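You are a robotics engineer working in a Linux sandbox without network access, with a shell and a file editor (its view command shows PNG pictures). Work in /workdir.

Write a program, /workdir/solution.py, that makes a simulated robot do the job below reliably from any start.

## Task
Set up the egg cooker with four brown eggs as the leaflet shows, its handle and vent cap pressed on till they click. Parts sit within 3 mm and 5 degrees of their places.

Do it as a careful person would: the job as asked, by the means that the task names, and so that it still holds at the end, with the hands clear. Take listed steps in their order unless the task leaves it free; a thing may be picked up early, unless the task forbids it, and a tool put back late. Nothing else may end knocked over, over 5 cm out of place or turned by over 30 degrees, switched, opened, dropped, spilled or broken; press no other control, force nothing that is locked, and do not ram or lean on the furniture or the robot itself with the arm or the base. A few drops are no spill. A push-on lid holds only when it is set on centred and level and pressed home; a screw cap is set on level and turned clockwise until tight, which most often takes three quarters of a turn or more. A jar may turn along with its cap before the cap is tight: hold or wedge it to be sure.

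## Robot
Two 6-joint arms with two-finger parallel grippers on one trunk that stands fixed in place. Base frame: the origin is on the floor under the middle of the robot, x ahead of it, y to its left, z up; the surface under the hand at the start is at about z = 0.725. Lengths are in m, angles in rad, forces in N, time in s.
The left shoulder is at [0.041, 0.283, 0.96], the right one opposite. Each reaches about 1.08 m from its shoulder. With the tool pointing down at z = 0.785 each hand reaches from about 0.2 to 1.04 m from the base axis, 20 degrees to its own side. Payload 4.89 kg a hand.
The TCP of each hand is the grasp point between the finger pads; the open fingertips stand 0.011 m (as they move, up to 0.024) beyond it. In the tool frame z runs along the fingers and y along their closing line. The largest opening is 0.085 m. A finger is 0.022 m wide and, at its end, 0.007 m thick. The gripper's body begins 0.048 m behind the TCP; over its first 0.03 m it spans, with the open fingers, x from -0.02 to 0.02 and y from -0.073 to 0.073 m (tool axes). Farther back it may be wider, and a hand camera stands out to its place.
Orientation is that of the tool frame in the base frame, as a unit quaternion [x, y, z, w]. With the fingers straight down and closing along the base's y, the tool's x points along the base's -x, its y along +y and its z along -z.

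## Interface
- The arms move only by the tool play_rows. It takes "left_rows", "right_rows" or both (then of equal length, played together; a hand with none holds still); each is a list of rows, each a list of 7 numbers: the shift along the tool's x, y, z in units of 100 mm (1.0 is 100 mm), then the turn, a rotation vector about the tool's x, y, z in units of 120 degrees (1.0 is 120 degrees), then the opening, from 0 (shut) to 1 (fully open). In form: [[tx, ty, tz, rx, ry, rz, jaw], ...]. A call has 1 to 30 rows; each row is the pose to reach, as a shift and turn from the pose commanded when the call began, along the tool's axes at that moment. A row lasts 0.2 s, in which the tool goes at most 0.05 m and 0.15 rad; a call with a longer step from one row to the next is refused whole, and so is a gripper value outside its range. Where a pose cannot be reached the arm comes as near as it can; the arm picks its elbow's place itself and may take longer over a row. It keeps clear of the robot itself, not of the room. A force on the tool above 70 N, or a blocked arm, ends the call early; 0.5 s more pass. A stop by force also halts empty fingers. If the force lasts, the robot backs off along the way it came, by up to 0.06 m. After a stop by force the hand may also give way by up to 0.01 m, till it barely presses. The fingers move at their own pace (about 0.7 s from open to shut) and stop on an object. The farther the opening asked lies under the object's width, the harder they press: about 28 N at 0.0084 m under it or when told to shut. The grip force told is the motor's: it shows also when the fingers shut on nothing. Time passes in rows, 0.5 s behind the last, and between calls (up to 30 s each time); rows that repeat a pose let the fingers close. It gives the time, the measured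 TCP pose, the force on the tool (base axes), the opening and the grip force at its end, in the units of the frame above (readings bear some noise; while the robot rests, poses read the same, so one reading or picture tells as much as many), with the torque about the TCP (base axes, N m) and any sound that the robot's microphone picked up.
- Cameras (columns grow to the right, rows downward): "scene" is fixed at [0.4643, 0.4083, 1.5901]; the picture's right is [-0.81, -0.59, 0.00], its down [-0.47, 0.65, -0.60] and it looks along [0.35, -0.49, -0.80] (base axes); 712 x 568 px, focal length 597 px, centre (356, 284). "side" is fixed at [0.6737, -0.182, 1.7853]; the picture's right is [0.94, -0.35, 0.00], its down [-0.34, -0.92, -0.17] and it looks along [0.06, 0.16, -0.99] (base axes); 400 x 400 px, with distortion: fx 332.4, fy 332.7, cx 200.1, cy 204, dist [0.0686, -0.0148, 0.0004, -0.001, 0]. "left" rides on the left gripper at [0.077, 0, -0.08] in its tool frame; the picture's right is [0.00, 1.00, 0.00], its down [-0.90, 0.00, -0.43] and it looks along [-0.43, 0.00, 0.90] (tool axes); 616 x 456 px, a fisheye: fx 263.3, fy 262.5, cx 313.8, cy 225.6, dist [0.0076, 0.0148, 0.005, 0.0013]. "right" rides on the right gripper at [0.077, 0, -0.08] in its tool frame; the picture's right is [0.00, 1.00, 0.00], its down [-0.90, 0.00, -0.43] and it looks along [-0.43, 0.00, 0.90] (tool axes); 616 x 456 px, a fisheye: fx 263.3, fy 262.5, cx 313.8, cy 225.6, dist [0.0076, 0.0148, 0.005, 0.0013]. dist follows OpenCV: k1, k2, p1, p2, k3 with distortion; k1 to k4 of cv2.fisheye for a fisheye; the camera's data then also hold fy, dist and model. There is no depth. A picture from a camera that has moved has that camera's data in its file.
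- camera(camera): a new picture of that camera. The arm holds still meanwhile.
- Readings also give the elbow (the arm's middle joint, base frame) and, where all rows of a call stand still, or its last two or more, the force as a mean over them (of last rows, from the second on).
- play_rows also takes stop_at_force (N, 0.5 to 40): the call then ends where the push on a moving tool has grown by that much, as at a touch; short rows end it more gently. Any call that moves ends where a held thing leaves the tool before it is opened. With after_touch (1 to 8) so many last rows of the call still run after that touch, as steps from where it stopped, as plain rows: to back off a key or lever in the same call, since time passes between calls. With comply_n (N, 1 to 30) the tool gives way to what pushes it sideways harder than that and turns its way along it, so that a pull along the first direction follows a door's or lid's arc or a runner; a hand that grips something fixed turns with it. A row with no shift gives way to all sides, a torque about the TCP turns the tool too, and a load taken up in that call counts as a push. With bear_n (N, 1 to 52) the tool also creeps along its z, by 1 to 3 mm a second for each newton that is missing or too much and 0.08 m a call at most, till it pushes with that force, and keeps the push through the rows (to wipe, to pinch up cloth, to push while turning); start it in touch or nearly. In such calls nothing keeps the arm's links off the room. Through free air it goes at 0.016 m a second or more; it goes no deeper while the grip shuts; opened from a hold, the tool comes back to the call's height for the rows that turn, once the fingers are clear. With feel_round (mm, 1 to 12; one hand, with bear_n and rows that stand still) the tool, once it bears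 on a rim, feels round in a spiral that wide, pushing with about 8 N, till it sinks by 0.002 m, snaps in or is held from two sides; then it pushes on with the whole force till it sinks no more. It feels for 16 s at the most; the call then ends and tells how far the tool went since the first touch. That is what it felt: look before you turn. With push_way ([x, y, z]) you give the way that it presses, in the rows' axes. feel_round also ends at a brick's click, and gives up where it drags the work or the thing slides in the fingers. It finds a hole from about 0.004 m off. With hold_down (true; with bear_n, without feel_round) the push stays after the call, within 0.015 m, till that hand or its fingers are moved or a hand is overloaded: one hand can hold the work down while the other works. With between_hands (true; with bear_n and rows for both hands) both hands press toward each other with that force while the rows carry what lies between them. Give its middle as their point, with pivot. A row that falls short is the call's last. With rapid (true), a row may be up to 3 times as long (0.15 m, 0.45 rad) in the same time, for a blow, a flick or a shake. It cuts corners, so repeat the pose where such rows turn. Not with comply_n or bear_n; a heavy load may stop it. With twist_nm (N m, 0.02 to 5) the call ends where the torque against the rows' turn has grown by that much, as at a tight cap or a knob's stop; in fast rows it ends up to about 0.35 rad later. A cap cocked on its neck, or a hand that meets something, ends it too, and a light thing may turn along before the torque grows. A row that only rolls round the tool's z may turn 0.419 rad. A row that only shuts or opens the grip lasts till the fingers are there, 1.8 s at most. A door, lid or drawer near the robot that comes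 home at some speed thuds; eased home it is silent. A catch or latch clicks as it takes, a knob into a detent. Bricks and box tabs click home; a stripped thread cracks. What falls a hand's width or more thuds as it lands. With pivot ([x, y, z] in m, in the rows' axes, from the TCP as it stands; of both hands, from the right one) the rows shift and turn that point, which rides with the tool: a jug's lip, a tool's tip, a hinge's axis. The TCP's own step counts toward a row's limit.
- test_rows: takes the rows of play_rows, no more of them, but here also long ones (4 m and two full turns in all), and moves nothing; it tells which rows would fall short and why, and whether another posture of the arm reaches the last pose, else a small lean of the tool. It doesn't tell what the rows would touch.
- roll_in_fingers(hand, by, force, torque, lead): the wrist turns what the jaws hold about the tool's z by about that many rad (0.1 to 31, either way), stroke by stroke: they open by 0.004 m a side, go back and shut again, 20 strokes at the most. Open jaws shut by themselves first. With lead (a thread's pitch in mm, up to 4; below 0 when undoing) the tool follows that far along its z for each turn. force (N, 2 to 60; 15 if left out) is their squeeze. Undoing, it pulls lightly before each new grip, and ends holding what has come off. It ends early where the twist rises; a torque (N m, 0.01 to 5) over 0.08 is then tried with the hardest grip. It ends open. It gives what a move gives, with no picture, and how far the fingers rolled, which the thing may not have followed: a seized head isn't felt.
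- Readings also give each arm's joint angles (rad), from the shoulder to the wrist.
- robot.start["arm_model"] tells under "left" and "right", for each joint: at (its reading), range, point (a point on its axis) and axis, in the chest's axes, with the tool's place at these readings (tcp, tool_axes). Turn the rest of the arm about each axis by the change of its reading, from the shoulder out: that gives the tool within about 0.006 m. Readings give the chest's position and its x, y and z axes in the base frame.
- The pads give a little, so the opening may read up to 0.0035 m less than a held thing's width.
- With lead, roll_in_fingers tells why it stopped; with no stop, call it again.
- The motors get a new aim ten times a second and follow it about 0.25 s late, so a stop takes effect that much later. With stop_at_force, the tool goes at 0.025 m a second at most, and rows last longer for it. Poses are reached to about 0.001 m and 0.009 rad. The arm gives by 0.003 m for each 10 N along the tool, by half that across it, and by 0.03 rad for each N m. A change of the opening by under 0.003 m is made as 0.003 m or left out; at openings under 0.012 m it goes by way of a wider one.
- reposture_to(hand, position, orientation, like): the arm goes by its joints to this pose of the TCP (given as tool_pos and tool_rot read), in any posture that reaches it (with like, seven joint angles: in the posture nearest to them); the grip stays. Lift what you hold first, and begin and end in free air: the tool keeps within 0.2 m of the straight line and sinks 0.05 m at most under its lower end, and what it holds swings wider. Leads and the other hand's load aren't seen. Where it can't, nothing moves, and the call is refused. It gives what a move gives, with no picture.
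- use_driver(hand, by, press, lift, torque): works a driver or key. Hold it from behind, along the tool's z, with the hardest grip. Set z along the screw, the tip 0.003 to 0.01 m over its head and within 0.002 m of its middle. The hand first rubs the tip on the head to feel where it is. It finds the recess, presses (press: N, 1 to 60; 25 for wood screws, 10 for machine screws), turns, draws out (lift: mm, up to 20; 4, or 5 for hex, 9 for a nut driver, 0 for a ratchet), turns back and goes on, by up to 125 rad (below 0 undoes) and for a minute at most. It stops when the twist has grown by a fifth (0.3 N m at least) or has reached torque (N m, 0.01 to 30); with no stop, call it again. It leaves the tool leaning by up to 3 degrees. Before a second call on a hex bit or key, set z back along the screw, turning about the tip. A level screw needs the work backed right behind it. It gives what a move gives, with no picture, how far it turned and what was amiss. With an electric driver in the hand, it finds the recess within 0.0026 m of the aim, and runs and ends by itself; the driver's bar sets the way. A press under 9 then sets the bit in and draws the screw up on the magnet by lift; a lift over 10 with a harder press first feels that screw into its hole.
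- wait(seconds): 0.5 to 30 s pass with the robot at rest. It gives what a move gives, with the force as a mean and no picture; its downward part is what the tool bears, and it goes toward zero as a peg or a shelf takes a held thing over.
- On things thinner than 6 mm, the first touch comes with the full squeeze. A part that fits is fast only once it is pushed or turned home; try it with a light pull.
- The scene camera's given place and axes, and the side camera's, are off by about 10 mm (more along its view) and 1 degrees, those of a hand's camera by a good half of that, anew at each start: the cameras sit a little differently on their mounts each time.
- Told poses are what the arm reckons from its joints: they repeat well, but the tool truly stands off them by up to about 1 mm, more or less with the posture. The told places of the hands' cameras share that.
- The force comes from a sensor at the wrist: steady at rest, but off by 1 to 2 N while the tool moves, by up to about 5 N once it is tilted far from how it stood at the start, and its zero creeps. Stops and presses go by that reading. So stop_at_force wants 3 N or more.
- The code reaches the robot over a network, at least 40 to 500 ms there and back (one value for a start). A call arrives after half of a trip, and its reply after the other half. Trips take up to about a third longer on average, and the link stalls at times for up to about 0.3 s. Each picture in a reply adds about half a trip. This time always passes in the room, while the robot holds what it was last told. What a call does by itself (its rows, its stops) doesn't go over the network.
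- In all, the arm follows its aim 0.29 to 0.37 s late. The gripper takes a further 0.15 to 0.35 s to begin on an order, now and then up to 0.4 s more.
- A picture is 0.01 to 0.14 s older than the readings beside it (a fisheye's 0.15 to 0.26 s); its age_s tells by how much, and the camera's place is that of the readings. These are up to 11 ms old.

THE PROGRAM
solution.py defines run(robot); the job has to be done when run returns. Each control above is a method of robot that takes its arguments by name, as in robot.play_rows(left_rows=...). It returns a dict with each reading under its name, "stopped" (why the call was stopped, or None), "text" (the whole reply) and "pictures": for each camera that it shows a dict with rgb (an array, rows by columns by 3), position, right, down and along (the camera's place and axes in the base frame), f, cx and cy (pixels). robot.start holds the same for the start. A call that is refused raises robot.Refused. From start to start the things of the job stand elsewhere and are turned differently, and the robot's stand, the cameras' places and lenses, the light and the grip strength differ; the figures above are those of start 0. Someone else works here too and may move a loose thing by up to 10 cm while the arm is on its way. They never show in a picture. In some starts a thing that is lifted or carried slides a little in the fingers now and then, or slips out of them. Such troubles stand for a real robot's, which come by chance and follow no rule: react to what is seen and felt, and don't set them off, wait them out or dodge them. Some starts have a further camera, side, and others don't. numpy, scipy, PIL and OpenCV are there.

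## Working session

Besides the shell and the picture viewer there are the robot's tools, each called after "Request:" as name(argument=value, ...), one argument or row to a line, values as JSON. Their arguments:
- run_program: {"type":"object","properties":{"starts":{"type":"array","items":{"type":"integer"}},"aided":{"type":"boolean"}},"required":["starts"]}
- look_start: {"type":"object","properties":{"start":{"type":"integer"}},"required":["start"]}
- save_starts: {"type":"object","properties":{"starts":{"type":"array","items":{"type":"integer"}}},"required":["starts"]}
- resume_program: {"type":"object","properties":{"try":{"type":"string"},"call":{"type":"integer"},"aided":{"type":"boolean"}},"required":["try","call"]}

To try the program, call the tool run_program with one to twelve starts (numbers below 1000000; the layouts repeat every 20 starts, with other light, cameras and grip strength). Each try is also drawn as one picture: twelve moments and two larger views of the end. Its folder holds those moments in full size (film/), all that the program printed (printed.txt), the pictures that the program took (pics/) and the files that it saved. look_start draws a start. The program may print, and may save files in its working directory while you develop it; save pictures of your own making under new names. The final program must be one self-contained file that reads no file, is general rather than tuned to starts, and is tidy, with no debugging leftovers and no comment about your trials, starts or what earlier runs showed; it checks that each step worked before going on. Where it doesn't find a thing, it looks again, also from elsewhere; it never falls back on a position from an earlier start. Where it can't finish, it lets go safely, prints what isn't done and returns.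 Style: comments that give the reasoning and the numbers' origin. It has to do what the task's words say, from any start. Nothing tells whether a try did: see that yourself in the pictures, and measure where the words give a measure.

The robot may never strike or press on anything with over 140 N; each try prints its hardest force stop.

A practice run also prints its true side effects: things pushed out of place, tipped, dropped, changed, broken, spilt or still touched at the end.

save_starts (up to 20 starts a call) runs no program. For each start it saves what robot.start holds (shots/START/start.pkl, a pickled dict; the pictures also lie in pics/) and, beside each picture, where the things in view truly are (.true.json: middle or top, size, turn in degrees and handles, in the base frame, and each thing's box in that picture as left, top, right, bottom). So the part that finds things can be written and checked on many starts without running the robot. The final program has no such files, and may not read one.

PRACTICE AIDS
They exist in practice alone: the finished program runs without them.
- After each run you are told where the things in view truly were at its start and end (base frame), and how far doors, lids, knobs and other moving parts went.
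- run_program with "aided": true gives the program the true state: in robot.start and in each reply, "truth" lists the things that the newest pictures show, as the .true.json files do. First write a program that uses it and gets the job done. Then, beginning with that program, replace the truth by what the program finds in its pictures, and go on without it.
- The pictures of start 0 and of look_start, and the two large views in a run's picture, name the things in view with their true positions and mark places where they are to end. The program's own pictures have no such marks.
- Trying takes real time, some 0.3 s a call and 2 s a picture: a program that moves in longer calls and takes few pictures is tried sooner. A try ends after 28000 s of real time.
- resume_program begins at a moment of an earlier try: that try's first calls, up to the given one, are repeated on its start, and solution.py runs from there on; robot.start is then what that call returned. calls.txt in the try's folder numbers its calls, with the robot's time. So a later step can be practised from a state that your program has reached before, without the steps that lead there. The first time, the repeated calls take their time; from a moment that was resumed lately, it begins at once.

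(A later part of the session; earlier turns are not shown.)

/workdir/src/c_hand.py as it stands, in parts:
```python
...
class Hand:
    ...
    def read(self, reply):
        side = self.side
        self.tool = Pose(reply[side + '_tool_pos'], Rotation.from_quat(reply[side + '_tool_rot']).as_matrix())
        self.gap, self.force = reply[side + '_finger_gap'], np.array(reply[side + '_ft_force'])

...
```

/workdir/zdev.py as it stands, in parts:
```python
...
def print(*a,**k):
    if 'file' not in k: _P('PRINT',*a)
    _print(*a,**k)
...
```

Request:
run_program(
  starts=[32,33,34,35,36,37,38,39,40,41,42,43],
  aided=true,
)

```text
start 32: the program ran to its end; ended at 455 s after 254 calls; force stops 0; side effects: none; picture: runs/016_start32/film.png
truly, at the start (base frame, m): egg cooker base middle [0.758, -0.076, 0.757], turned -87.0 degrees; egg rack middle [0.837, 0.187, 0.745], turned -88.0 degrees; brown egg middle [0.643, 0.227, 0.767], turned -88.0 degrees; brown egg middle [0.717, 0.23, 0.767], turned -88.0 degrees; brown egg middle [0.645, 0.152, 0.767], turned -88.0 degrees; brown egg middle [0.72, 0.155, 0.767], turned -88.0 degrees; dome lid middle [0.86, -0.304, 0.786], turned -91.0 degrees; rack handle middle [0.706, -0.241, 0.769], turned -91.0 degrees; steam vent cap middle [0.705, -0.351, 0.745], turned -91.0 degrees; grey prep board middle [0.8, -0.303, 0.735], turned -91.0 degrees; white prep board middle [0.761, 0.194, 0.741], turned -88.0 degrees
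truly, at the end (base frame, m): egg cooker base middle [0.758, -0.076, 0.757], turned -87.0 degrees; egg rack middle [0.759, -0.077, 0.787], turned -86.0 degrees; brown egg middle [0.789, -0.044, 0.809], turned -40.0 degrees; brown egg middle [0.793, -0.107, 0.809], turned -129.0 degrees; brown egg middle [0.726, -0.048, 0.809], turned -130.0 degrees; brown egg middle [0.73, -0.111, 0.809], turned -40.0 degrees; dome lid middle [0.758, -0.077, 0.834], turned -91.0 degrees; rack handle middle [0.759, -0.077, 0.823], turned -91.0 degrees; steam vent cap middle [0.758, -0.077, 0.891], turned -90.0 degrees; white prep board middle [0.761, 0.194, 0.741], turned -88.0 degrees; grey prep board middle [0.8, -0.303, 0.735], turned -91.0 degrees; yellow beaker middle [0.885, -0.55, 0.769], turned -90.0 degrees
The egg cooker is set up.

start 33: the program ran to its end; ended at 526 s after 262 calls; force stops 0; side effects: none; picture: runs/016_start33/film.png
truly, at the start (base frame, m): egg cooker base middle [0.759, -0.054, 0.757], turned -63.0 degrees; egg rack middle [0.845, 0.184, 0.745], turned -95.0 degrees; brown egg middle [0.657, 0.247, 0.767], turned -95.0 degrees; brown egg middle [0.732, 0.241, 0.767], turned -95.0 degrees; brown egg middle [0.651, 0.172, 0.767], turned -95.0 degrees; brown egg middle [0.726, 0.166, 0.767], turned -95.0 degrees; dome lid middle [0.88, -0.321, 0.786], turned -90.0 degrees; rack handle middle [0.725, -0.261, 0.769], turned -90.0 degrees; steam vent cap middle [0.725, -0.371, 0.745], turned -90.0 degrees; white prep board middle [0.771, 0.2, 0.741], turned -95.0 degrees; grey prep board middle [0.82, -0.321, 0.735], turned -90.0 degrees
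truly, at the end (base frame, m): egg cooker base middle [0.759, -0.054, 0.757], turned -63.0 degrees; egg rack middle [0.76, -0.053, 0.787], turned -63.0 degrees; brown egg middle [0.774, -0.011, 0.809], turned -27.0 degrees; brown egg middle [0.802, -0.067, 0.809], turned -114.0 degrees; brown egg middle [0.745, -0.095, 0.809], turned -24.0 degrees; brown egg middle [0.717, -0.039, 0.809], turned -116.0 degrees; dome lid middle [0.759, -0.053, 0.834], turned -88.0 degrees; rack handle middle [0.76, -0.053, 0.823], turned -90.0 degrees; steam vent cap middle [0.759, -0.053, 0.891], turned -90.0 degrees; white prep board middle [0.771, 0.2, 0.741], turned -95.0 degrees; grey prep board middle [0.82, -0.321, 0.735], turned -90.0 degrees; yellow beaker middle [0.885, -0.55, 0.769], turned -90.0 degrees
The egg cooker is set up.

start 34: the program ran to its end; ended at 592 s after 342 calls; force stops 0; side effects: none; picture: runs/016_start34/film.png
truly, at the start (base frame, m): egg cooker base middle [0.854, -0.05, 0.757], turned -92.0 degrees; egg rack middle [0.878, 0.212, 0.745], turned -97.0 degrees; brown egg middle [0.693, 0.284, 0.767], turned -97.0 degrees; brown egg middle [0.767, 0.275, 0.767], turned -97.0 degrees; brown egg middle [0.683, 0.21, 0.767], turned -97.0 degrees; brown egg middle [0.758, 0.2, 0.767], turned -97.0 degrees; dome lid middle [0.88, -0.296, 0.786], turned -86.0 degrees; rack handle middle [0.721, -0.246, 0.769], turned -86.0 degrees; steam vent cap middle [0.729, -0.356, 0.745], turned -86.0 degrees; white prep board middle [0.805, 0.232, 0.741], turned -97.0 degrees; grey prep board middle [0.82, -0.3, 0.735], turned -86.0 degrees; yellow beaker middle [0.885, -0.55, 0.769], turned -90.0 degrees
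truly, at the end (base frame, m): egg cooker base middle [0.777, -0.053, 0.757], turned -95.0 degrees; egg rack middle [0.779, -0.053, 0.787], turned -95.0 degrees; brown egg middle [0.813, -0.024, 0.809], turned -57.0 degrees; brown egg middle [0.808, -0.087, 0.809], turned -171.0 degrees; brown egg middle [0.745, -0.082, 0.809], turned -57.0 degrees; brown egg middle [0.75, -0.019, 0.809], turned -147.0 degrees; dome lid middle [0.777, -0.054, 0.834], turned -86.0 degrees; rack handle middle [0.779, -0.053, 0.823], turned -85.0 degrees; steam vent cap middle [0.777, -0.054, 0.891], turned -86.0 degrees; white prep board middle [0.805, 0.232, 0.741], turned -97.0 degrees; grey prep board middle [0.82, -0.3, 0.735], turned -86.0 degrees; yellow beaker middle [0.885, -0.55, 0.769], turned -90.0 degrees
egg 1 into its cup: the egg doesn't stand upright in its cup
egg 1 into its cup: the egg doesn't stand upright in its cup
egg 1 into its cup: the egg doesn't stand upright in its cup
The egg cooker is set up.

start 35: the program ran to its end; ended at 475 s after 260 calls; force stops 0; side effects: none; picture: runs/016_start35/film.png
truly, at the start (base frame, m): egg cooker base middle [0.809, -0.021, 0.757], turned -88.0 degrees; egg rack middle [0.815, 0.22, 0.745], turned -92.0 degrees; brown egg middle [0.625, 0.275, 0.767], turned -92.0 degrees; brown egg middle [0.7, 0.272, 0.767], turned -92.0 degrees; brown egg middle [0.622, 0.2, 0.767], turned -92.0 degrees; brown egg middle [0.697, 0.197, 0.767], turned -92.0 degrees; dome lid middle [0.881, -0.328, 0.786], turned -87.0 degrees; rack handle middle [0.723, -0.277, 0.769], turned -87.0 degrees; steam vent cap middle [0.729, -0.387, 0.745], turned -87.0 degrees; grey prep board middle [0.821, -0.332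, 0.735], turned -87.0 degrees; white prep board middle [0.741, 0.233, 0.741], turned -92.0 degrees
truly, at the end (base frame, m): egg cooker base middle [0.794, -0.021, 0.757], turned -87.0 degrees; egg rack middle [0.793, -0.022, 0.787], turned -87.0 degrees; brown egg middle [0.763, -0.055, 0.809], turned -45.0 degrees; brown egg middle [0.826, -0.052, 0.809], turned -134.0 degrees; brown egg middle [0.823, 0.011, 0.809], turned -44.0 degrees; brown egg middle [0.76, 0.007, 0.809], turned -135.0 degrees; dome lid middle [0.793, -0.022, 0.834], turned -86.0 degrees; rack handle middle [0.793, -0.022, 0.823], turned -71.0 degrees; steam vent cap middle [0.793, -0.022, 0.891], turned -86.0 degrees; white prep board middle [0.741, 0.233, 0.741], turned -92.0 degrees; grey prep board middle [0.821, -0.332, 0.735], turned -87.0 degrees; yellow beaker middle [0.885, -0.55, 0.769], turned -90.0 degrees
The egg cooker is set up.

start 36: the program ran to its end; ended at 402 s after 256 calls; force stops 0; side effects: none; picture: runs/016_start36/film.png
truly, at the start (base frame, m): egg cooker base middle [0.799, -0.017, 0.757], turned -93.0 degrees; egg rack middle [0.85, 0.206, 0.745], turned -99.0 degrees; brown egg middle [0.667, 0.283, 0.767], turned -99.0 degrees; brown egg middle [0.742, 0.271, 0.767], turned -99.0 degrees; brown egg middle [0.656, 0.208, 0.767], turned -99.0 degrees; brown egg middle [0.73, 0.197, 0.767], turned -99.0 degrees; dome lid middle [0.868, -0.279, 0.786], turned -82.0 degrees; rack handle middle [0.706, -0.24, 0.769], turned -82.0 degrees; steam vent cap middle [0.721, -0.349, 0.745], turned -82.0 degrees; grey prep board middle [0.808, -0.287, 0.735], turned -82.0 degrees; yellow beaker middle [0.885, -0.55, 0.769],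 turned -90.0 degrees; white prep board middle [0.778, 0.227, 0.741], turned -99.0 degrees; green beaker middle [0.98, -0.505, 0.769], turned -90.0 degrees; yellow beaker lid middle [0.875, -0.655, 0.735], turned -90.0 degrees
truly, at the end (base frame, m): egg cooker base middle [0.799, -0.017, 0.757], turned -93.0 degrees; egg rack middle [0.799, -0.018, 0.787], turned -93.0 degrees; brown egg middle [0.832, 0.012, 0.809], turned -58.0 degrees; brown egg middle [0.829, -0.051, 0.809], turned -148.0 degrees; brown egg middle [0.766, -0.048, 0.809], turned -57.0 degrees; brown egg middle [0.769, 0.015, 0.809], turned -148.0 degrees; dome lid middle [0.799, -0.017, 0.834], turned -82.0 degrees; rack handle middle [0.799, -0.018, 0.823], turned -82.0 degrees; steam vent cap middle [0.799, -0.017, 0.891], turned -82.0 degrees; white prep board middle [0.778, 0.227, 0.741], turned -99.0 degrees; grey prep board middle [0.808, -0.287, 0.735], turned -82.0 degrees; yellow beaker middle [0.885, -0.55, 0.769], turned -90.0 degrees
The egg cooker is set up.

start 37: the program ran to its end; ended at 449 s after 273 calls; force stops 0; side effects: none; picture: runs/016_start37/film.png
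truly, at the start (base frame, m): egg cooker base middle [0.864, -0.015, 0.757], turned -80.0 degrees; egg rack middle [0.895, 0.236, 0.745], turned -91.0 degrees; brown egg middle [0.703, 0.287, 0.767], turned -91.0 degrees; brown egg middle [0.778, 0.286, 0.767], turned -91.0 degrees; brown egg middle [0.702, 0.212, 0.767], turned -91.0 degrees; brown egg middle [0.777, 0.211, 0.767], turned -91.0 degrees; dome lid middle [0.811, -0.304, 0.786], turned -89.0 degrees; rack handle middle [0.655, -0.246, 0.769], turned -89.0 degrees; steam vent cap middle [0.657, -0.356, 0.745], turned -89.0 degrees; white prep board middle [0.82, 0.248, 0.741], turned -91.0 degrees; grey prep board middle [0.751, -0.305, 0.735], turned -89.0 degrees
truly, at the end (base frame, m): egg cooker base middle [0.798, -0.017, 0.757], turned -81.0 degrees; egg rack middle [0.796, -0.017, 0.787], turned -81.0 degrees; brown egg middle [0.822, 0.019, 0.809], turned -38.0 degrees; brown egg middle [0.76, 0.009, 0.809], turned -127.0 degrees; brown egg middle [0.832, -0.043, 0.809], turned -127.0 degrees; brown egg middle [0.77, -0.053, 0.809], turned -37.0 degrees; dome lid middle [0.798, -0.017, 0.834], turned -89.0 degrees; rack handle middle [0.796, -0.017, 0.823], turned -89.0 degrees; steam vent cap middle [0.798, -0.017, 0.891], turned -89.0 degrees; grey prep board middle [0.751, -0.305, 0.735], turned -89.0 degrees; white prep board middle [0.82, 0.248, 0.741], turned -91.0 degrees; yellow beaker middle [0.885, -0.55, 0.769], turned -90.0 degrees
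The egg cooker is set up.

start 38: the program ran to its end; ended at 565 s after 296 calls; force stops 0; side effects: none; picture: runs/016_start38/film.png
truly, at the start (base frame, m): egg cooker base middle [0.839, -0.091, 0.757], turned -82.0 degrees; egg rack middle [0.854, 0.205, 0.745], turned -80.0 degrees; brown egg middle [0.656, 0.22, 0.767], turned -80.0 degrees; brown egg middle [0.73, 0.233, 0.767], turned -80.0 degrees; brown egg middle [0.669, 0.146, 0.767], turned -80.0 degrees; brown egg middle [0.743, 0.159, 0.767], turned -80.0 degrees; dome lid middle [0.826, -0.35, 0.786], turned -82.0 degrees; rack handle middle [0.664, -0.312, 0.769], turned -82.0 degrees; steam vent cap middle [0.679, -0.421, 0.745], turned -82.0 degrees; grey prep board middle [0.766, -0.358, 0.735], turned -82.0 degrees; white prep board middle [0.778, 0.203, 0.741], turned -80.0 degrees; yellow beaker middle [0.885, -0.55, 0.769], turned -90.0 degrees
truly, at the end (base frame, m): egg cooker base middle [0.747, -0.09, 0.757], turned -81.0 degrees; egg rack middle [0.748, -0.09, 0.787], turned -80.0 degrees; brown egg middle [0.773, -0.054, 0.809], turned -26.0 degrees; brown egg middle [0.784, -0.116, 0.809], turned -115.0 degrees; brown egg middle [0.722, -0.127, 0.809], turned -26.0 degrees; brown egg middle [0.711, -0.065, 0.809], turned -115.0 degrees; dome lid middle [0.747, -0.09, 0.834], turned -82.0 degrees; rack handle middle [0.748, -0.09, 0.823], turned -82.0 degrees; steam vent cap middle [0.718, -0.36, 0.745], turned -75.0 degrees; grey prep board middle [0.766, -0.358, 0.735], turned -82.0 degrees; white prep board middle [0.778, 0.203, 0.741], turned -80.0 degrees; yellow beaker middle [0.885, -0.55, 0.769], turned -90.0 degrees
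Stopped: the cap can't be found standing anywhere. Not done: vent cap onto the lid

start 39: the program ran to its end; ended at 430 s after 275 calls; force stops 0; side effects: none; picture: runs/016_start39/film.png
truly, at the start (base frame, m): egg cooker base middle [0.819, -0.056, 0.757], turned -77.0 degrees; egg rack middle [0.864, 0.232, 0.745], turned -84.0 degrees; brown egg middle [0.668, 0.259, 0.767], turned -84.0 degrees; brown egg middle [0.742, 0.267, 0.767], turned -84.0 degrees; brown egg middle [0.676, 0.185, 0.767], turned -84.0 degrees; brown egg middle [0.75, 0.192, 0.767], turned -84.0 degrees; dome lid middle [0.83, -0.313, 0.786], turned -87.0 degrees; rack handle middle [0.672, -0.262, 0.769], turned -87.0 degrees; steam vent cap middle [0.678, -0.372, 0.745], turned -87.0 degrees; white prep board middle [0.789, 0.234, 0.741], turned -84.0 degrees; grey prep board middle [0.77, -0.317, 0.735], turned -87.0 degrees; yellow beaker middle [0.885, -0.55, 0.769], turned -90.0 degrees
truly, at the end (base frame, m): egg cooker base middle [0.772, -0.06, 0.757], turned -81.0 degrees; egg rack middle [0.771, -0.06, 0.787], turned -81.0 degrees; brown egg middle [0.797, -0.024, 0.809], turned -29.0 degrees; brown egg middle [0.807, -0.086, 0.809], turned -120.0 degrees; brown egg middle [0.735, -0.034, 0.809], turned -120.0 degrees; brown egg middle [0.745, -0.096, 0.809], turned -30.0 degrees; dome lid middle [0.771, -0.061, 0.834], turned -87.0 degrees; rack handle middle [0.771, -0.06, 0.823], turned -87.0 degrees; steam vent cap middle [0.771, -0.061, 0.891], turned -86.0 degrees; grey prep board middle [0.77, -0.317, 0.735], turned -87.0 degrees; white prep board middle [0.789, 0.234, 0.741], turned -84.0 degrees; yellow beaker middle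 [0.885, -0.55, 0.769], turned -90.0 degrees
lid onto the base: the lid is no longer where it was seen
The egg cooker is set up.

start 40: the program ran to its end; ended at 512 s after 294 calls; force stops 0; side effects: none; picture: runs/016_start40/film.png
truly, at the start (base frame, m): egg cooker base middle [0.789, -0.052, 0.757], turned -69.0 degrees; egg rack middle [0.861, 0.201, 0.745], turned -86.0 degrees; brown egg middle [0.666, 0.235, 0.767], turned -86.0 degrees; brown egg middle [0.74, 0.24, 0.767], turned -86.0 degrees; brown egg middle [0.671, 0.16, 0.767], turned -86.0 degrees; brown egg middle [0.746, 0.165, 0.767], turned -86.0 degrees; dome lid middle [0.874, -0.33, 0.786], turned -98.0 degrees; rack handle middle [0.729, -0.251, 0.769], turned -98.0 degrees; steam vent cap middle [0.714, -0.36, 0.745], turned -98.0 degrees; grey prep board middle [0.815, -0.323, 0.735], turned -98.0 degrees; white prep board middle [0.786, 0.206, 0.741], turned -86.0 degrees; yellow beaker middle [0.885, -0.55, 0.769], turned -90.0 degrees
truly, at the end (base frame, m): egg cooker base middle [0.775, -0.052, 0.757], turned -68.0 degrees; egg rack middle [0.773, -0.051, 0.787], turned -68.0 degrees; brown egg middle [0.79, -0.01, 0.809], turned -18.0 degrees; brown egg middle [0.814, -0.068, 0.809], turned -109.0 degrees; brown egg middle [0.756, -0.092, 0.809], turned -19.0 degrees; brown egg middle [0.732, -0.034, 0.809], turned -109.0 degrees; dome lid middle [0.775, -0.051, 0.834], turned -98.0 degrees; rack handle middle [0.773, -0.051, 0.823], turned -99.0 degrees; steam vent cap middle [0.775, -0.051, 0.891], turned -103.0 degrees; white prep board middle [0.786, 0.206, 0.741], turned -86.0 degrees; grey prep board middle [0.815, -0.323, 0.735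], turned -98.0 degrees; yellow beaker middle [0.885, -0.55, 0.769], turned -90.0 degrees
vent cap onto the lid: the cap slipped out of the fingers
The egg cooker is set up.

start 41: the program ran to its end; ended at 565 s after 335 calls; force stops 0; side effects: none; picture: runs/016_start41/film.png
truly, at the start (base frame, m): egg cooker base middle [0.818, -0.038, 0.757], turned -86.0 degrees; egg rack middle [0.881, 0.205, 0.745], turned -97.0 degrees; brown egg middle [0.695, 0.275, 0.767], turned -97.0 degrees; brown egg middle [0.77, 0.266, 0.767], turned -97.0 degrees; brown egg middle [0.687, 0.2, 0.767], turned -97.0 degrees; brown egg middle [0.761, 0.191, 0.767], turned -97.0 degrees; dome lid middle [0.826, -0.293, 0.786], turned -96.0 degrees; rack handle middle [0.678, -0.217, 0.769], turned -96.0 degrees; steam vent cap middle [0.667, -0.326, 0.745], turned -96.0 degrees; grey prep board middle [0.766, -0.286, 0.735], turned -96.0 degrees; white prep board middle [0.808, 0.224, 0.741], turned -97.0 degrees
truly, at the end (base frame, m): egg cooker base middle [0.784, -0.036, 0.757], turned -84.0 degrees; egg rack middle [0.784, -0.036, 0.787], turned -84.0 degrees; brown egg middle [0.749, -0.008, 0.809], turned -137.0 degrees; brown egg middle [0.755, -0.071, 0.809], turned -49.0 degrees; brown egg middle [0.818, -0.065, 0.809], turned -137.0 degrees; brown egg middle [0.812, -0.002, 0.809], turned -47.0 degrees; dome lid middle [0.783, -0.036, 0.834], turned -100.0 degrees; rack handle middle [0.784, -0.036, 0.823], turned -97.0 degrees; steam vent cap middle [0.642, -0.297, 0.745], turned -5.0 degrees; grey prep board middle [0.766, -0.286, 0.735], turned -96.0 degrees; white prep board middle [0.808, 0.224, 0.741], turned -97.0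 degrees; yellow beaker middle [0.885, -0.55, 0.769], turned -90.0 degrees
egg 1 into its cup: the egg doesn't stand upright in its cup
vent cap onto the lid: the cap slipped out of the fingers
Stopped: the cap can't be found standing anywhere. Not done: vent cap onto the lid

start 42: the program ran to its end; ended at 529 s after 317 calls; force stops 0; side effects: none; picture: runs/016_start42/film.png
truly, at the start (base frame, m): egg cooker base middle [0.851, -0.067, 0.757], turned -111.0 degrees; egg rack middle [0.825, 0.172, 0.745], turned -88.0 degrees; brown egg middle [0.631, 0.213, 0.767], turned -88.0 degrees; brown egg middle [0.705, 0.215, 0.767], turned -88.0 degrees; brown egg middle [0.633, 0.138, 0.767], turned -88.0 degrees; brown egg middle [0.708, 0.14, 0.767], turned -88.0 degrees; dome lid middle [0.823, -0.308, 0.786], turned -91.0 degrees; rack handle middle [0.669, -0.245, 0.769], turned -91.0 degrees; steam vent cap middle [0.667, -0.355, 0.745], turned -91.0 degrees; white prep board middle [0.749, 0.179, 0.741], turned -88.0 degrees; grey prep board middle [0.763, -0.307, 0.735], turned -91.0 degrees; yellow beaker middle [0.885, -0.55, 0.769], turned -90.0 degrees
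truly, at the end (base frame, m): egg cooker base middle [0.764, -0.073, 0.757], turned -115.0 degrees; egg rack middle [0.766, -0.073, 0.787], turned -115.0 degrees; brown egg middle [0.807, -0.058, 0.809], turned -68.0 degrees; brown egg middle [0.781, -0.115, 0.809], turned -158.0 degrees; brown egg middle [0.75, -0.031, 0.809], turned -158.0 degrees; brown egg middle [0.724, -0.089, 0.809], turned -68.0 degrees; dome lid middle [0.764, -0.073, 0.834], turned -91.0 degrees; rack handle middle [0.766, -0.073, 0.823], turned -91.0 degrees; steam vent cap middle [0.764, -0.073, 0.891], turned -92.0 degrees; grey prep board middle [0.763, -0.307, 0.735], turned -91.0 degrees; white prep board middle [0.749, 0.179, 0.741], turned -88.0 degrees; yellow beaker middle [0.885, -0.55, 0.769], turned -90.0 degrees
vent cap onto the lid: the cap is no longer where it was seen
vent cap onto the lid: the cap is no longer where it was seen
vent cap onto the lid: the cap is no longer where it was seen
The egg cooker is set up.

start 43: the program ran to its end; ended at 531 s after 265 calls; force stops 0; side effects: none; picture: runs/016_start43/film.png
truly, at the start (base frame, m): egg cooker base middle [0.821, -0.061, 0.757], turned -79.0 degrees; egg rack middle [0.893, 0.183, 0.745], turned -91.0 degrees; brown egg middle [0.702, 0.235, 0.767], turned -91.0 degrees; brown egg middle [0.777, 0.233, 0.767], turned -91.0 degrees; brown egg middle [0.7, 0.16, 0.767], turned -91.0 degrees; brown egg middle [0.775, 0.158, 0.767], turned -91.0 degrees; dome lid middle [0.889, -0.308, 0.786], turned -89.0 degrees; rack handle middle [0.734, -0.25, 0.769], turned -89.0 degrees; steam vent cap middle [0.735, -0.36, 0.745], turned -89.0 degrees; white prep board middle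 [0.818, 0.195, 0.741], turned -91.0 degrees; grey prep board middle [0.829, -0.309, 0.735], turned -89.0 degrees
truly, at the end (base frame, m): egg cooker base middle [0.768, -0.063, 0.757], turned -81.0 degrees; egg rack middle [0.767, -0.064, 0.787], turned -81.0 degrees; brown egg middle [0.803, -0.09, 0.809], turned -128.0 degrees; brown egg middle [0.731, -0.038, 0.809], turned -128.0 degrees; brown egg middle [0.794, -0.028, 0.809], turned -38.0 degrees; brown egg middle [0.741, -0.1, 0.809], turned -38.0 degrees; dome lid middle [0.768, -0.064, 0.834], turned -90.0 degrees; rack handle middle [0.767, -0.064, 0.823], turned -89.0 degrees; steam vent cap middle [0.768, -0.064, 0.891], turned -89.0 degrees; grey prep board middle [0.829, -0.309, 0.735], turned -89.0 degrees; white prep board middle [0.818, 0.195, 0.741], turned -91.0 degrees; yellow beaker middle [0.885, -0.55, 0.769], turned -90.0 degrees
The egg cooker is set up.
```

```bash
cd /workdir; sed -n '/STEP put_cap/,$p' runs/016_start38/trace.txt | grep -v play | sed -E 's/ +/ /g' | cut -c1-170 | head -50; echo; sed -n '/STEP put_cap/,$p' runs/016_start42/trace.txt | grep -v play| sed -E 's/ +/ /g' | cut -c1-170 | head -50
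```

```text
 435.4 STEP put_cap (0,) call 238
 437.3 look #84 call 240 right [800.8 -219.6 955.4] yaw 0
 437.3 scan cap 84 [680 -421]0.71 [760 -19]0.30 [686 -65]0.24 [872 -245]0.23 [664 -13]0.22
 446.5 look #85 call 243 right [680.9 -421.2 817.1] yaw -46
 449.2 look #86 call 245 right [681.4 -421.5 817.2] yaw -0
 449.2 scan cap 86 [690 -407]0.03 [692 -419]0.03
 449.2 fit cap [86] sup 0.06 seen 1.00 [690.4 -407.4 732.9] lean[-0.0 -0.0] yaw -0.0 | err[-27.6 -47.4 -0.1] ttilt 44 tyaw 15
 449.2 fit cap [86] sup 0.06 seen 1.00 [692.4 -419.5 733.0] lean[0.0 -0.0] yaw -0.0 | err[-25.6 -59.5 -0.0] ttilt 44 tyaw 15
 454.9 look #87 call 248 right [798.4 -29.9 955.1] yaw 0
 454.9 scan cap 87 [762 -158]0.27 [664 80]0.26 [874 -236]0.24 [724 -208]0.21 [908 58]0.19
 459.0 look #88 call 250 right [699.9 -350.1 954.8] yaw 69
 459.0 scan cap 88 [716 -364]0.66 [536 -322]0.30 [534 -282]0.29 [624 -296]0.27 [506 -354]0.27
 469.7 look #89 call 253 right [716.5 -363.9 816.8] yaw -46
 472.5 look #90 call 255 right [716.4 -363.9 816.8] yaw -0
 472.5 scan cap 90 [718 -362]0.60
 472.5 fit cap [90] sup 0.53 seen 1.00 [718.2 -361.3 730.9] lean[0.0 -0.0] yaw -0.0 | err[0.2 -1.3 -2.1] ttilt 44 tyaw 15
 472.5 dots 90 None None 
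 477.7 look #91 call 258 right [678.9 -100.5 955.2] yaw -69
 477.7 scan cap 91 [517 -4]0.28 [517 -42]0.28 [487 -72]0.28 [741 -34]0.23 [661 78]0.23
 482.2 look #92 call 260 right [849.6 -380.2 955.1] yaw -0
 482.2 scan cap 92 [717 -362]0.71 [961 -492]0.32 [961 -502]0.32 [877 -256]0.25 [931 -590]0.24
 491.5 look #93 call 263 right [717.3 -363.0 816.4] yaw -46
 494.3 look #94 call 265 right [717.3 -362.9 816.5] yaw -0
 494.3 scan cap 94 [717 -362]0.61
 494.3 fit cap [94] sup 0.60 seen 1.00 [717.7 -361.7 731.4] lean[0.0 0.0] yaw 0.0 | err[-0.3 -1.7 -1.6] ttilt 44 tyaw 15
 494.3 dots 94 None None 
 498.9 look #95 call 268 right [799.8 -219.6 954.2] yaw 0
 498.9 scan cap 95 [717 -362]0.61 [761 -20]0.30 [873 -246]0.24 [685 -66]0.23 [629 -282]0.23
 508.6 look #96 call 271 right [717.4 -361.1 816.5] yaw -46
 511.4 look #97 call 273 right [717.4 -361.0 816.6] yaw -0
 511.4 scan cap 97 [717 -362]0.57
 511.4 fit cap [97] sup 0.55 seen 1.00 [718.0 -361.5 730.7] lean[-0.0 0.0] yaw -0.0 | err[-0.0 -1.5 -2.3] ttilt 44 tyaw 15
 511.4 dots 97 None None 
 516.9 look #98 call 276 right [799.3 -29.9 954.6] yaw 0
 516.9 scan cap 98 [761 -158]0.27 [665 80]0.26 [875 -236]0.23 [725 -208]0.20 [909 58]0.20
 521.8 look #99 call 278 right [699.9 -350.4 955.3] yaw 69
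 521.8 scan cap 99 [716 -365]0.67 [534 -283]0.30 [536 -323]0.30 [624 -295]0.28 [504 -355]0.25
 533.5 look #100 call 281 right [715.5 -365.0 816.4] yaw -46
 536.3 look #101 call 283 right [715.5 -365.0 816.5] yaw -0
 536.3 scan cap 101 [716 -363]0.59
 536.3 fit cap [101] sup 0.54 seen 1.00 [716.8 -361.6 732.2] lean[0.0 0.0] yaw -0.0 | err[-1.2 -1.6 -0.8] ttilt 44 tyaw 15
 536.3 dots 101 None None 
 541.6 look #102 call 286 right [679.4 -99.5 953.8] yaw -69
 541.6 scan cap 102 [518 -41]0.28 [518 -3]0.27 [488 -71]0.25 [478 -73]0.25 [662 79]0.22
 545.8 look #103 call 288 right [849.9 -379.6 955.2] yaw -0
 545.8 scan cap 103 [717 -363]0.74 [961 -497]0.31 [877 -257]0.24 [845 -581]0.23 [901 -429]0.21
 554.8 look #104 call 291 right [717.5 -363.5 817.1] yaw -46
 557.6 look #105 call 293 right [717.3 -363.6 816.6] yaw 0
 557.6 scan cap 105 [717 -363]0.59
 557.6 fit cap [105] sup 0.56 seen 1.00 [716.9 -361.8 731.3] lean[0.0 0.0] yaw -0.0 | err[-1.1 -1.8 -1.7] ttilt 44 tyaw 15

 404.2 STEP put_cap (0,) call 238
 406.1 look #84 call 240 right [799.6 -219.5 955.9] yaw 0
 406.1 scan cap 84 [668 -357]0.64 [640 -211]0.26 [886 -217]0.26 [636 -383]0.22 [912 -155]0.20
 414.6 look #85 call 243 right [668.4 -357.2 816.6] yaw -46
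 417.2 look #86 call 245 right [668.5 -357.2 816.8] yaw 0
 417.2 scan cap 86 [668 -355]0.72
 417.2 fit cap [86] sup 0.84 seen 1.00 [666.7 -355.3 733.4] lean[-0.0 0.0] yaw -0.0 | err[-0.3 -0.3 0.4] ttilt 0 tyaw -1
 417.2 dots 86 12 [665.9 -355.2 734.3] lean[-0.0 0.0] yaw -0.0 | err[-1.1 -0.2 1.3] ttilt 0 tyaw -1
 417.2 fit cap [85, 86] sup 0.83 seen 1.00 [667.0 -355.5 733.1] lean[-0.2 0.9] yaw -0.0 | err[-0.1 -0.4 0.1] ttilt 0 tyaw -1
 417.2 dots 86 12 [666.2 -355.4 734.1] lean[-0.3 0.4] yaw 0.1 | err[-0.9 -0.3 1.1] ttilt 0 tyaw -1
 417.2 fit cap [85, 86] sup 0.83 seen 1.00 [666.9 -355.2 733.1] lean[-0.0 0.0] yaw -0.0 | err[-0.1 -0.2 0.1] ttilt 0 tyaw -1
 417.2 dots 86 12 [665.9 -355.2 734.3] lean[-0.0 0.0] yaw -0.0 | err[-1.1 -0.2 1.3] ttilt 0 tyaw -1
 419.3 look #87 call 247 right [665.5 -355.5 804.4] yaw -0
 419.3 fit cap [87] sup 0.86 seen 1.00 [666.2 -355.3 734.2] lean[-0.0 0.0] yaw -0.0 | err[-0.8 -0.3 1.2] ttilt 0 tyaw -1
 419.3 dots 87 12 [665.8 -355.2 734.1] lean[0.0 0.0] yaw -0.1 | err[-1.2 -0.2 1.1] ttilt 0 tyaw -1
 422.3 look #88 call 249 right [665.8 -355.4 767.6] yaw -0
 422.3 fit cap [88] sup 0.85 seen 1.00 [666.2 -355.0 733.9] lean[0.0 0.0] yaw -0.1 | err[-0.8 0.0 0.9] ttilt 0 tyaw -1
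 422.3 dots 88 None None 
 422.3 PRINT vent cap onto the lid: the cap is no longer where it was seen
 427.4 STEP put_cap (1,) call 251
 428.6 look #89 call 253 right [665.7 -355.3 925.3] yaw -0
 428.6 scan cap 89 [668 -355]0.70 [628 -223]0.28 [624 -395]0.25 [482 -249]0.23 [558 -335]0.20
 435.1 look #90 call 255 right [668.8 -355.4 816.1] yaw -46
 437.6 look #91 call 257 right [668.7 -355.3 816.2] yaw 0
 437.6 scan cap 91 [668 -355]0.69
 437.6 fit cap [91] sup 0.85 seen 1.00 [666.6 -355.2 733.4] lean[-0.0 0.0] yaw -0.0 | err[-0.4 -0.2 0.4] ttilt 0 tyaw -1
 437.6 dots 91 12 [666.5 -355.1 733.0] lean[-0.0 0.0] yaw -0.0 | err[-0.5 -0.1 0.0] ttilt 0 tyaw -1
 437.6 fit cap [90, 91] sup 0.82 seen 1.00 [667.1 -355.4 733.1] lean[-0.8 0.5] yaw -0.0 | err[-0.0 -0.3 0.1] ttilt 0 tyaw -1
 437.6 dots 91 12 [667.0 -355.6 732.7] lean[-0.8 1.1] yaw -0.2 | err[-0.1 -0.3 -0.4] ttilt 0 tyaw -1
 437.6 fit cap [90, 91] sup 0.83 seen 1.00 [666.9 -355.2 733.1] lean[-0.0 0.0] yaw -0.0 | err[-0.1 -0.2 0.1] ttilt 0 tyaw -1
 437.6 dots 91 12 [666.5 -355.1 733.0] lean[-0.0 0.0] yaw -0.0 | err[-0.5 -0.1 0.0] ttilt 0 tyaw -1
 439.7 look #92 call 259 right [666.4 -354.6 802.8] yaw -0
 439.7 fit cap [92] sup 0.90 seen 1.00 [666.8 -355.3 733.0] lean[-0.0 0.0] yaw -0.0 | err[-0.2 -0.3 0.0] ttilt 0 tyaw -1
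 439.7 dots 92 12 [666.5 -355.1 733.1] lean[-0.0 0.0] yaw -0.0 | err[-0.5 -0.1 0.1] ttilt 0 tyaw -1
 442.6 look #93 call 261 right [666.7 -354.9 766.3] yaw -0
 442.6 fit cap [93] sup 0.90 seen 1.00 [666.4 -355.2 733.1] lean[-0.0 0.0] yaw -0.0 | err[-0.6 -0.2 0.1] ttilt 0 tyaw -1
 442.6 dots 93 None None 
 442.6 PRINT vent cap onto the lid: the cap is no longer where it was seen
 447.6 STEP put_cap (2,) call 263
 448.9 look #94 call 265 right [665.9 -355.7 925.0] yaw -0
 448.9 scan cap 94 [669 -356]0.72 [625 -396]0.27 [629 -224]0.26 [483 -250]0.23 [559 -334]0.22
 455.4 look #95 call 267 right [668.7 -355.7 816.4] yaw -46
 457.9 look #96 call 269 right [668.7 -355.7 816.3] yaw 0
 457.9 scan cap 96 [669 -356]0.70
 457.9 fit cap [96] sup 0.78 seen 1.00 [670.0 -355.6 730.0] lean[0.0 0.0] yaw 0.0 | err[3.0 -0.6 -3.0] ttilt 0 tyaw -1
 457.9 dots 96 12 [666.5 -355.4 733.3] lean[-0.0 0.0] yaw -0.0 | err[-0.5 -0.4 0.3] ttilt 0 tyaw -1
 457.9 fit cap [95, 96] sup 0.83 seen 1.00 [667.2 -355.6 733.1] lean[-0.5 0.4] yaw -0.0 | err[0.1 -0.5 0.1] ttilt 0 tyaw -1
 457.9 dots 96 12 [667.1 -355.6 733.0] lean[-0.9 0.6] yaw -0.1 | err[-0.1 -0.5 0.0] ttilt 0 tyaw -1
 457.9 fit cap [95, 96] sup 0.81 seen 1.00 [667.0 -355.4 733.2] lean[-0.0 0.0] yaw 0.0 | err[0.0 -0.4 0.2] ttilt 0 tyaw -1
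 457.9 dots 96 12 [666.4 -355.4 733.6] lean[-0.0 0.0] yaw -0.0 | err[-0.6 -0.4 0.6] ttilt 0 tyaw -1
```

```bash
cd /workdir; sed -n '/STEP put_cap/,$p' runs/016_start41/trace.txt | sed -E 's/ +/ /g' | cut -c1-170 | head -42; echo;  sed -n '/STEP put_cap/,$p' runs/016_start40/trace.txt | grep -B6 -A2 SLIP | sed -E 's/ +/ /g' | cut -c1-170; grep -E 'EGG|PRINT|HOLD egg' runs/016_start34/trace.txt | sed -E 's/ +/ /g' | cut -c1-170 | head -24
```

```text
 394.4 STEP put_cap (0,) call 245
 396.4 play r 6 [800.2 -220.5 955.0] e [0.2 -0.5 0.0] F [0.2 1.0 0.1] gap 85.2 
 396.4 look #88 call 247 right [800.2 -220.5 955.0] yaw 0
 396.4 scan cap 88 [667 -327]0.77 [727 1]0.33 [631 -355]0.29 [649 -181]0.28 [895 -207]0.26
 399.6 play r 7 [666.7 -327.6 923.2] e [-0.1 -0.4 0.6] F [0.1 0.4 -0.5] gap 70.3 
 404.8 play r 12 [666.9 -327.6 816.1] e [0.1 -0.4 -0.4] F [-0.1 0.1 0.0] gap 70.3 {'stop_at_force': 5} 
 404.8 look #89 call 250 right [666.9 -327.6 816.1] yaw -46
 407.2 play r 7 [667.0 -327.6 816.4] e [0.2 -0.4 -0.1] F [0.3 0.5 0.2] gap 70.3 {'stop_at_force': 5} 
 407.2 look #90 call 252 right [667.0 -327.6 816.4] yaw -0
 407.2 scan cap 90 [667 -325]0.70
 407.2 fit cap [90] sup 0.88 seen 1.00 [667.0 -325.8 733.0] lean[0.0 0.0] yaw 0.0 | err[0.0 0.2 0.0] ttilt 0 tyaw -6
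 407.2 dots 90 12 [666.9 -325.8 732.8] lean[0.0 -0.0] yaw -0.0 | err[-0.1 0.2 -0.2] ttilt 0 tyaw -6
 407.2 fit cap [89, 90] sup 0.85 seen 1.00 [666.2 -325.9 734.0] lean[0.8 0.1] yaw -0.0 | err[-0.6 0.1 1.0] ttilt 0 tyaw -6
 407.2 dots 90 12 [666.5 -325.5 733.2] lean[0.4 -0.7] yaw 0.2 | err[-0.4 0.4 0.2] ttilt 0 tyaw -6
 407.2 fit cap [89, 90] sup 0.88 seen 1.00 [666.5 -325.9 733.9] lean[0.0 -0.0] yaw -0.0 | err[-0.5 0.1 0.9] ttilt 0 tyaw -6
 407.2 dots 90 12 [666.8 -325.8 732.9] lean[0.0 -0.0] yaw -0.0 | err[-0.2 0.2 -0.1] ttilt 0 tyaw -6
 409.2 play r 3 [667.1 -325.5 802.8] e [0.3 0.3 0.4] F [0.6 0.3 0.0] gap 50.4 {'stop_at_force': 5} 
 409.2 look #91 call 254 right [667.1 -325.5 802.8] yaw 0
 409.2 fit cap [91] sup 0.90 seen 1.00 [667.3 -326.1 733.0] lean[0.0 -0.0] yaw -0.0 | err[0.3 -0.1 -0.0] ttilt 0 tyaw -6
 409.2 dots 91 12 [667.0 -326.0 733.0] lean[0.0 -0.0] yaw -0.0 | err[0.0 -0.0 0.0] ttilt 0 tyaw -6
 411.9 play r 9 [667.1 -325.5 766.6] e [0.1 0.5 0.1] F [0.2 0.5 -0.1] gap 50.4 {'stop_at_force': 4} 
 411.9 look #92 call 256 right [667.1 -325.5 766.6] yaw 0
 411.9 fit cap [92] sup 0.92 seen 1.00 [667.6 -325.9 733.0] lean[0.0 -0.0] yaw -0.0 | err[0.6 0.1 0.0] ttilt 0 tyaw -6
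 411.9 dots 92 12 [667.3 -325.9 733.1] lean[0.0 -0.0] yaw -0.0 | err[0.3 0.1 0.1] ttilt 0 tyaw -6
 414.8 play r 1 [667.1 -325.5 766.6] e [0.0 0.3 0.1] F [0.1 0.6 0.1] gap 31.9 
 416.8 play r 6 [667.1 -326.1 786.6] e [0.0 -0.4 0.0] F [0.1 0.8 -0.7] gap 31.9 
 420.3 play r 14 [666.9 -326.0 932.5] e [-0.2 -0.1 0.4] F [0.2 0.4 -0.4] gap 31.9 
 422.1 play r 12 [707.7 -226.2 932.2] e [-75.8 -190.1 -0.3] F [0.3 0.1 -0.2] gap 0.0 SLIP ['heard: thud']
 422.1 PRINT vent cap onto the lid: the cap slipped out of the fingers
 423.5 play r 1 [707.7 -226.3 932.2] e [0.0 -0.1 0.0] F [0.2 0.0 -0.3] gap 10.0 
 423.5 STEP put_cap (1,) call 261
 425.0 play r 4 [667.2 -325.6 925.1] e [-0.1 0.3 0.1] F [0.4 0.3 -0.3] gap 85.2 
 425.0 look #93 call 263 right [667.2 -325.6 925.1] yaw -0
 425.0 scan cap 93 [639 -299]0.76 [639 -191]0.29 [555 -305]0.25 [621 -363]0.24 [475 -221]0.21
 428.1 play r 7 [639.7 -299.0 923.0] e [0.3 -0.3 0.4] F [0.6 0.3 -0.3] gap 70.1 
 433.3 play r 12 [639.4 -298.6 816.6] e [0.0 0.1 0.1] F [0.3 0.2 0.1] gap 70.1 {'stop_at_force': 5} 
 433.3 look #94 call 266 right [639.4 -298.6 816.6] yaw -46
 435.6 play r 7 [639.3 -298.6 816.6] e [-0.1 0.1 0.1] F [0.2 0.5 -0.3] gap 70.1 {'stop_at_force': 5} 
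 435.6 look #95 call 268 right [639.3 -298.6 816.6] yaw -0
 435.6 scan cap 95 [639 -297]0.69
 435.6 fit cap [95] sup 0.76 seen 1.00 [640.0 -297.0 729.3] lean[-0.0 -0.0] yaw 0.0 | err[-2.0 0.0 -3.7] ttilt 180 tyaw 85
 435.6 dots 95 None None 

 458.6 play r 9 [713.7 -359.5 767.9] e [0.1 0.1 0.6] F [-0.2 -0.2 0.8] gap 50.1 {'stop_at_force': 4} 
 458.6 look #95 call 264 right [713.7 -359.5 767.9] yaw -0
 458.6 fit cap [95] sup 0.91 seen 1.00 [714.1 -359.6 733.7] lean[0.0 -0.0] yaw 0.0 | err[0.1 0.4 0.7] ttilt 0 tyaw -8
 458.6 dots 95 12 [713.9 -359.6 733.6] lean[0.0 -0.0] yaw 0.0 | err[-0.1 0.4 0.6] ttilt 0 tyaw -8
 461.2 play r 1 [713.8 -359.5 768.2] e [0.1 0.1 0.7] F [-0.2 0.0 0.9] gap 31.6 
 463.2 play r 6 [713.7 -359.6 788.0] e [-0.0 -0.0 0.3] F [0.5 0.0 -1.2] gap 31.6 
 466.5 play r 14 [712.9 -359.6 933.1] e [-0.8 -0.0 -0.1] F [0.2 -0.1 -0.1] gap 0.0 SLIP ['heard: thud']
 466.5 PRINT vent cap onto the lid: the cap slipped out of the fingers
 468.1 play r 1 [712.9 -359.6 933.3] e [0.0 0.0 0.2] F [0.1 -0.2 -0.7] gap 10.0 
 183.5 HOLD egg [0.3 -0.1 43.9] lean[0.0 0.2] yaw 179.8 | err[-0.8 0.4 0.6] ttilt 0 tyaw -57
 187.9 HOLD egg [0.3 -0.1 43.9] lean[0.0 0.2] yaw 179.8 | err[-0.7 0.3 0.0] ttilt 0 tyaw -57
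 192.3 HOLD egg [0.3 -0.1 43.9] lean[0.0 0.2] yaw 179.8 | err[-0.4 -0.1 0.4] ttilt 0 tyaw -57
 206.4 EGG 0 tilt 4.9 | err[-0.3 0.1 -0.3] ttilt 1 tyaw -57
 206.4 PRINT egg 1 into its cup: the egg doesn't stand upright in its cup
 221.8 EGG 0 tilt 5.6 | err[-0.3 0.1 -0.5] ttilt 1 tyaw -57
 238.6 HOLD egg [-0.9 0.8 44.2] lean[0.0 -1.5] yaw 155.3 | err[0.6 -0.4 -0.3] ttilt 5 tyaw -81
 240.8 HOLD egg [-0.9 0.8 44.2] lean[0.0 -1.5] yaw 155.3 | err[0.5 -0.4 -0.6] ttilt 5 tyaw -82
 245.2 HOLD egg [-0.9 0.8 44.2] lean[0.0 -1.5] yaw 155.3 | err[0.5 -0.0 -0.6] ttilt 5 tyaw -82
 259.1 EGG 0 tilt 5.2 | err[0.1 -0.2 -0.0] ttilt 6 tyaw -82
 259.1 PRINT egg 1 into its cup: the egg doesn't stand upright in its cup
 274.5 EGG 0 tilt 5.9 | err[-0.0 0.1 -0.0] ttilt 6 tyaw -82
 292.5 HOLD egg [0.3 -0.0 44.3] lean[-0.1 0.1] yaw 130.1 | err[-0.2 0.3 0.3] ttilt 1 tyaw -82
 294.8 HOLD egg [0.3 -0.0 44.3] lean[-0.1 0.1] yaw 130.1 | err[-0.3 0.3 -0.1] ttilt 1 tyaw -82
 299.2 HOLD egg [0.3 -0.0 44.3] lean[-0.1 0.1] yaw 130.1 | err[0.1 0.5 0.1] ttilt 1 tyaw -82
 313.6 EGG 0 tilt 5.2 | err[0.6 1.0 -0.3] ttilt 1 tyaw -82
 313.6 PRINT egg 1 into its cup: the egg doesn't stand upright in its cup
 329.4 EGG 0 tilt 3.9 | err[0.5 0.8 -0.3] ttilt 1 tyaw -82
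 364.1 HOLD egg [0.6 -0.1 44.3] lean[-0.1 0.1] yaw -179.8 | err[0.1 -0.2 0.2] ttilt 1 tyaw 33
 368.6 HOLD egg [0.6 -0.1 44.3] lean[-0.1 0.1] yaw -179.8 | err[-0.3 0.1 0.1] ttilt 1 tyaw 33
 372.8 HOLD egg [0.6 -0.1 44.3] lean[-0.1 0.1] yaw -179.8 | err[0.1 0.2 0.3] ttilt 1 tyaw 33
 387.1 EGG 1 tilt 1.7 | err[0.2 0.1 0.2] ttilt 1 tyaw 33
 415.8 HOLD egg [0.2 0.0 44.0] lean[-0.1 -0.0] yaw -180.0 | err[-0.1 0.6 0.6] ttilt 0 tyaw 33
 420.2 HOLD egg [0.2 0.0 44.0] lean[-0.1 -0.0] yaw -180.0 | err[-0.0 0.4 0.5] ttilt 0 tyaw 33
```

```bash
cd /workdir; cat > slips.py <<'E'
import glob,re,sys
for r in sorted(glob.glob('runs/01*')+glob.glob('runs/0[2-9]*')):
    try: L=open(r+'/trace.txt').read().split('\n')
    except: continue
    for i,l in enumerate(L):
        if 'SLIP' in l:
            j=i
            while j>0 and not re.search(r'play . 1 ',L[j]): j-=1
            P=[x for x in L[j:i+1] if ' play ' in x]
            name=[x for x in L[i:i+3] if 'PRINT' in x]
            g=lambda x:[float(v) for v in re.search(r'\[([^\]]*)\]',x).group(1).split()]
            a,b=g(P[0]),g(P[-1])
            print(r[5:],name[0].split('PRINT')[1].split(':')[1][:16] if name else '', 'dt %.1f'%(float(l.split()[0])-float(L[j].split()[0])),'calls',len(P)-1,'dz %.0f dxy %.0f'%(b[2]-a[2],((b[0]-a[0])**2+(b[1]-a[1])**2)**.5))
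E
python3 slips.py
```

```text
011_start25  it slipped out  dt 2.1 calls 1 dz 20 dxy 0
012_start1  the rack slippe dt 3.8 calls 2 dz 74 dxy 0
012_start1  the lid slipped dt 4.3 calls 2 dz 108 dxy 0
012_start1  the lid slipped dt 2.2 calls 1 dz 20 dxy 0
012_start1  dt 71.0 calls 25 dz 160 dxy 36
012_start16  dt 101.3 calls 39 dz 160 dxy 85
012_start19  dt 37.6 calls 18 dz 160 dxy 101
012_start4  the egg slipped dt 2.1 calls 1 dz 20 dxy 0
012_start4  the egg slipped dt 3.9 calls 2 dz 102 dxy 1
012_start6  the lid slipped dt 4.5 calls 2 dz 126 dxy 0
012_start6  the lid slipped dt 1.8 calls 1 dz 20 dxy 0
012_start6  the cap slipped dt 7.3 calls 3 dz 166 dxy 128
014_start28  the egg slipped dt 4.3 calls 2 dz 119 dxy 0
014_start28  the egg slipped dt 3.8 calls 2 dz 77 dxy 4
014_start28  the egg slipped dt 2.5 calls 1 dz 20 dxy 3
014_start28  the lid slipped dt 1.6 calls 1 dz 20 dxy 0
014_start29  the lid slipped dt 4.2 calls 2 dz 99 dxy 0
014_start31  the cap slipped dt 7.9 calls 3 dz 165 dxy 173
016_start40  the cap slipped dt 5.3 calls 2 dz 165 dxy 1
016_start41  the cap slipped dt 7.3 calls 3 dz 166 dxy 107
```

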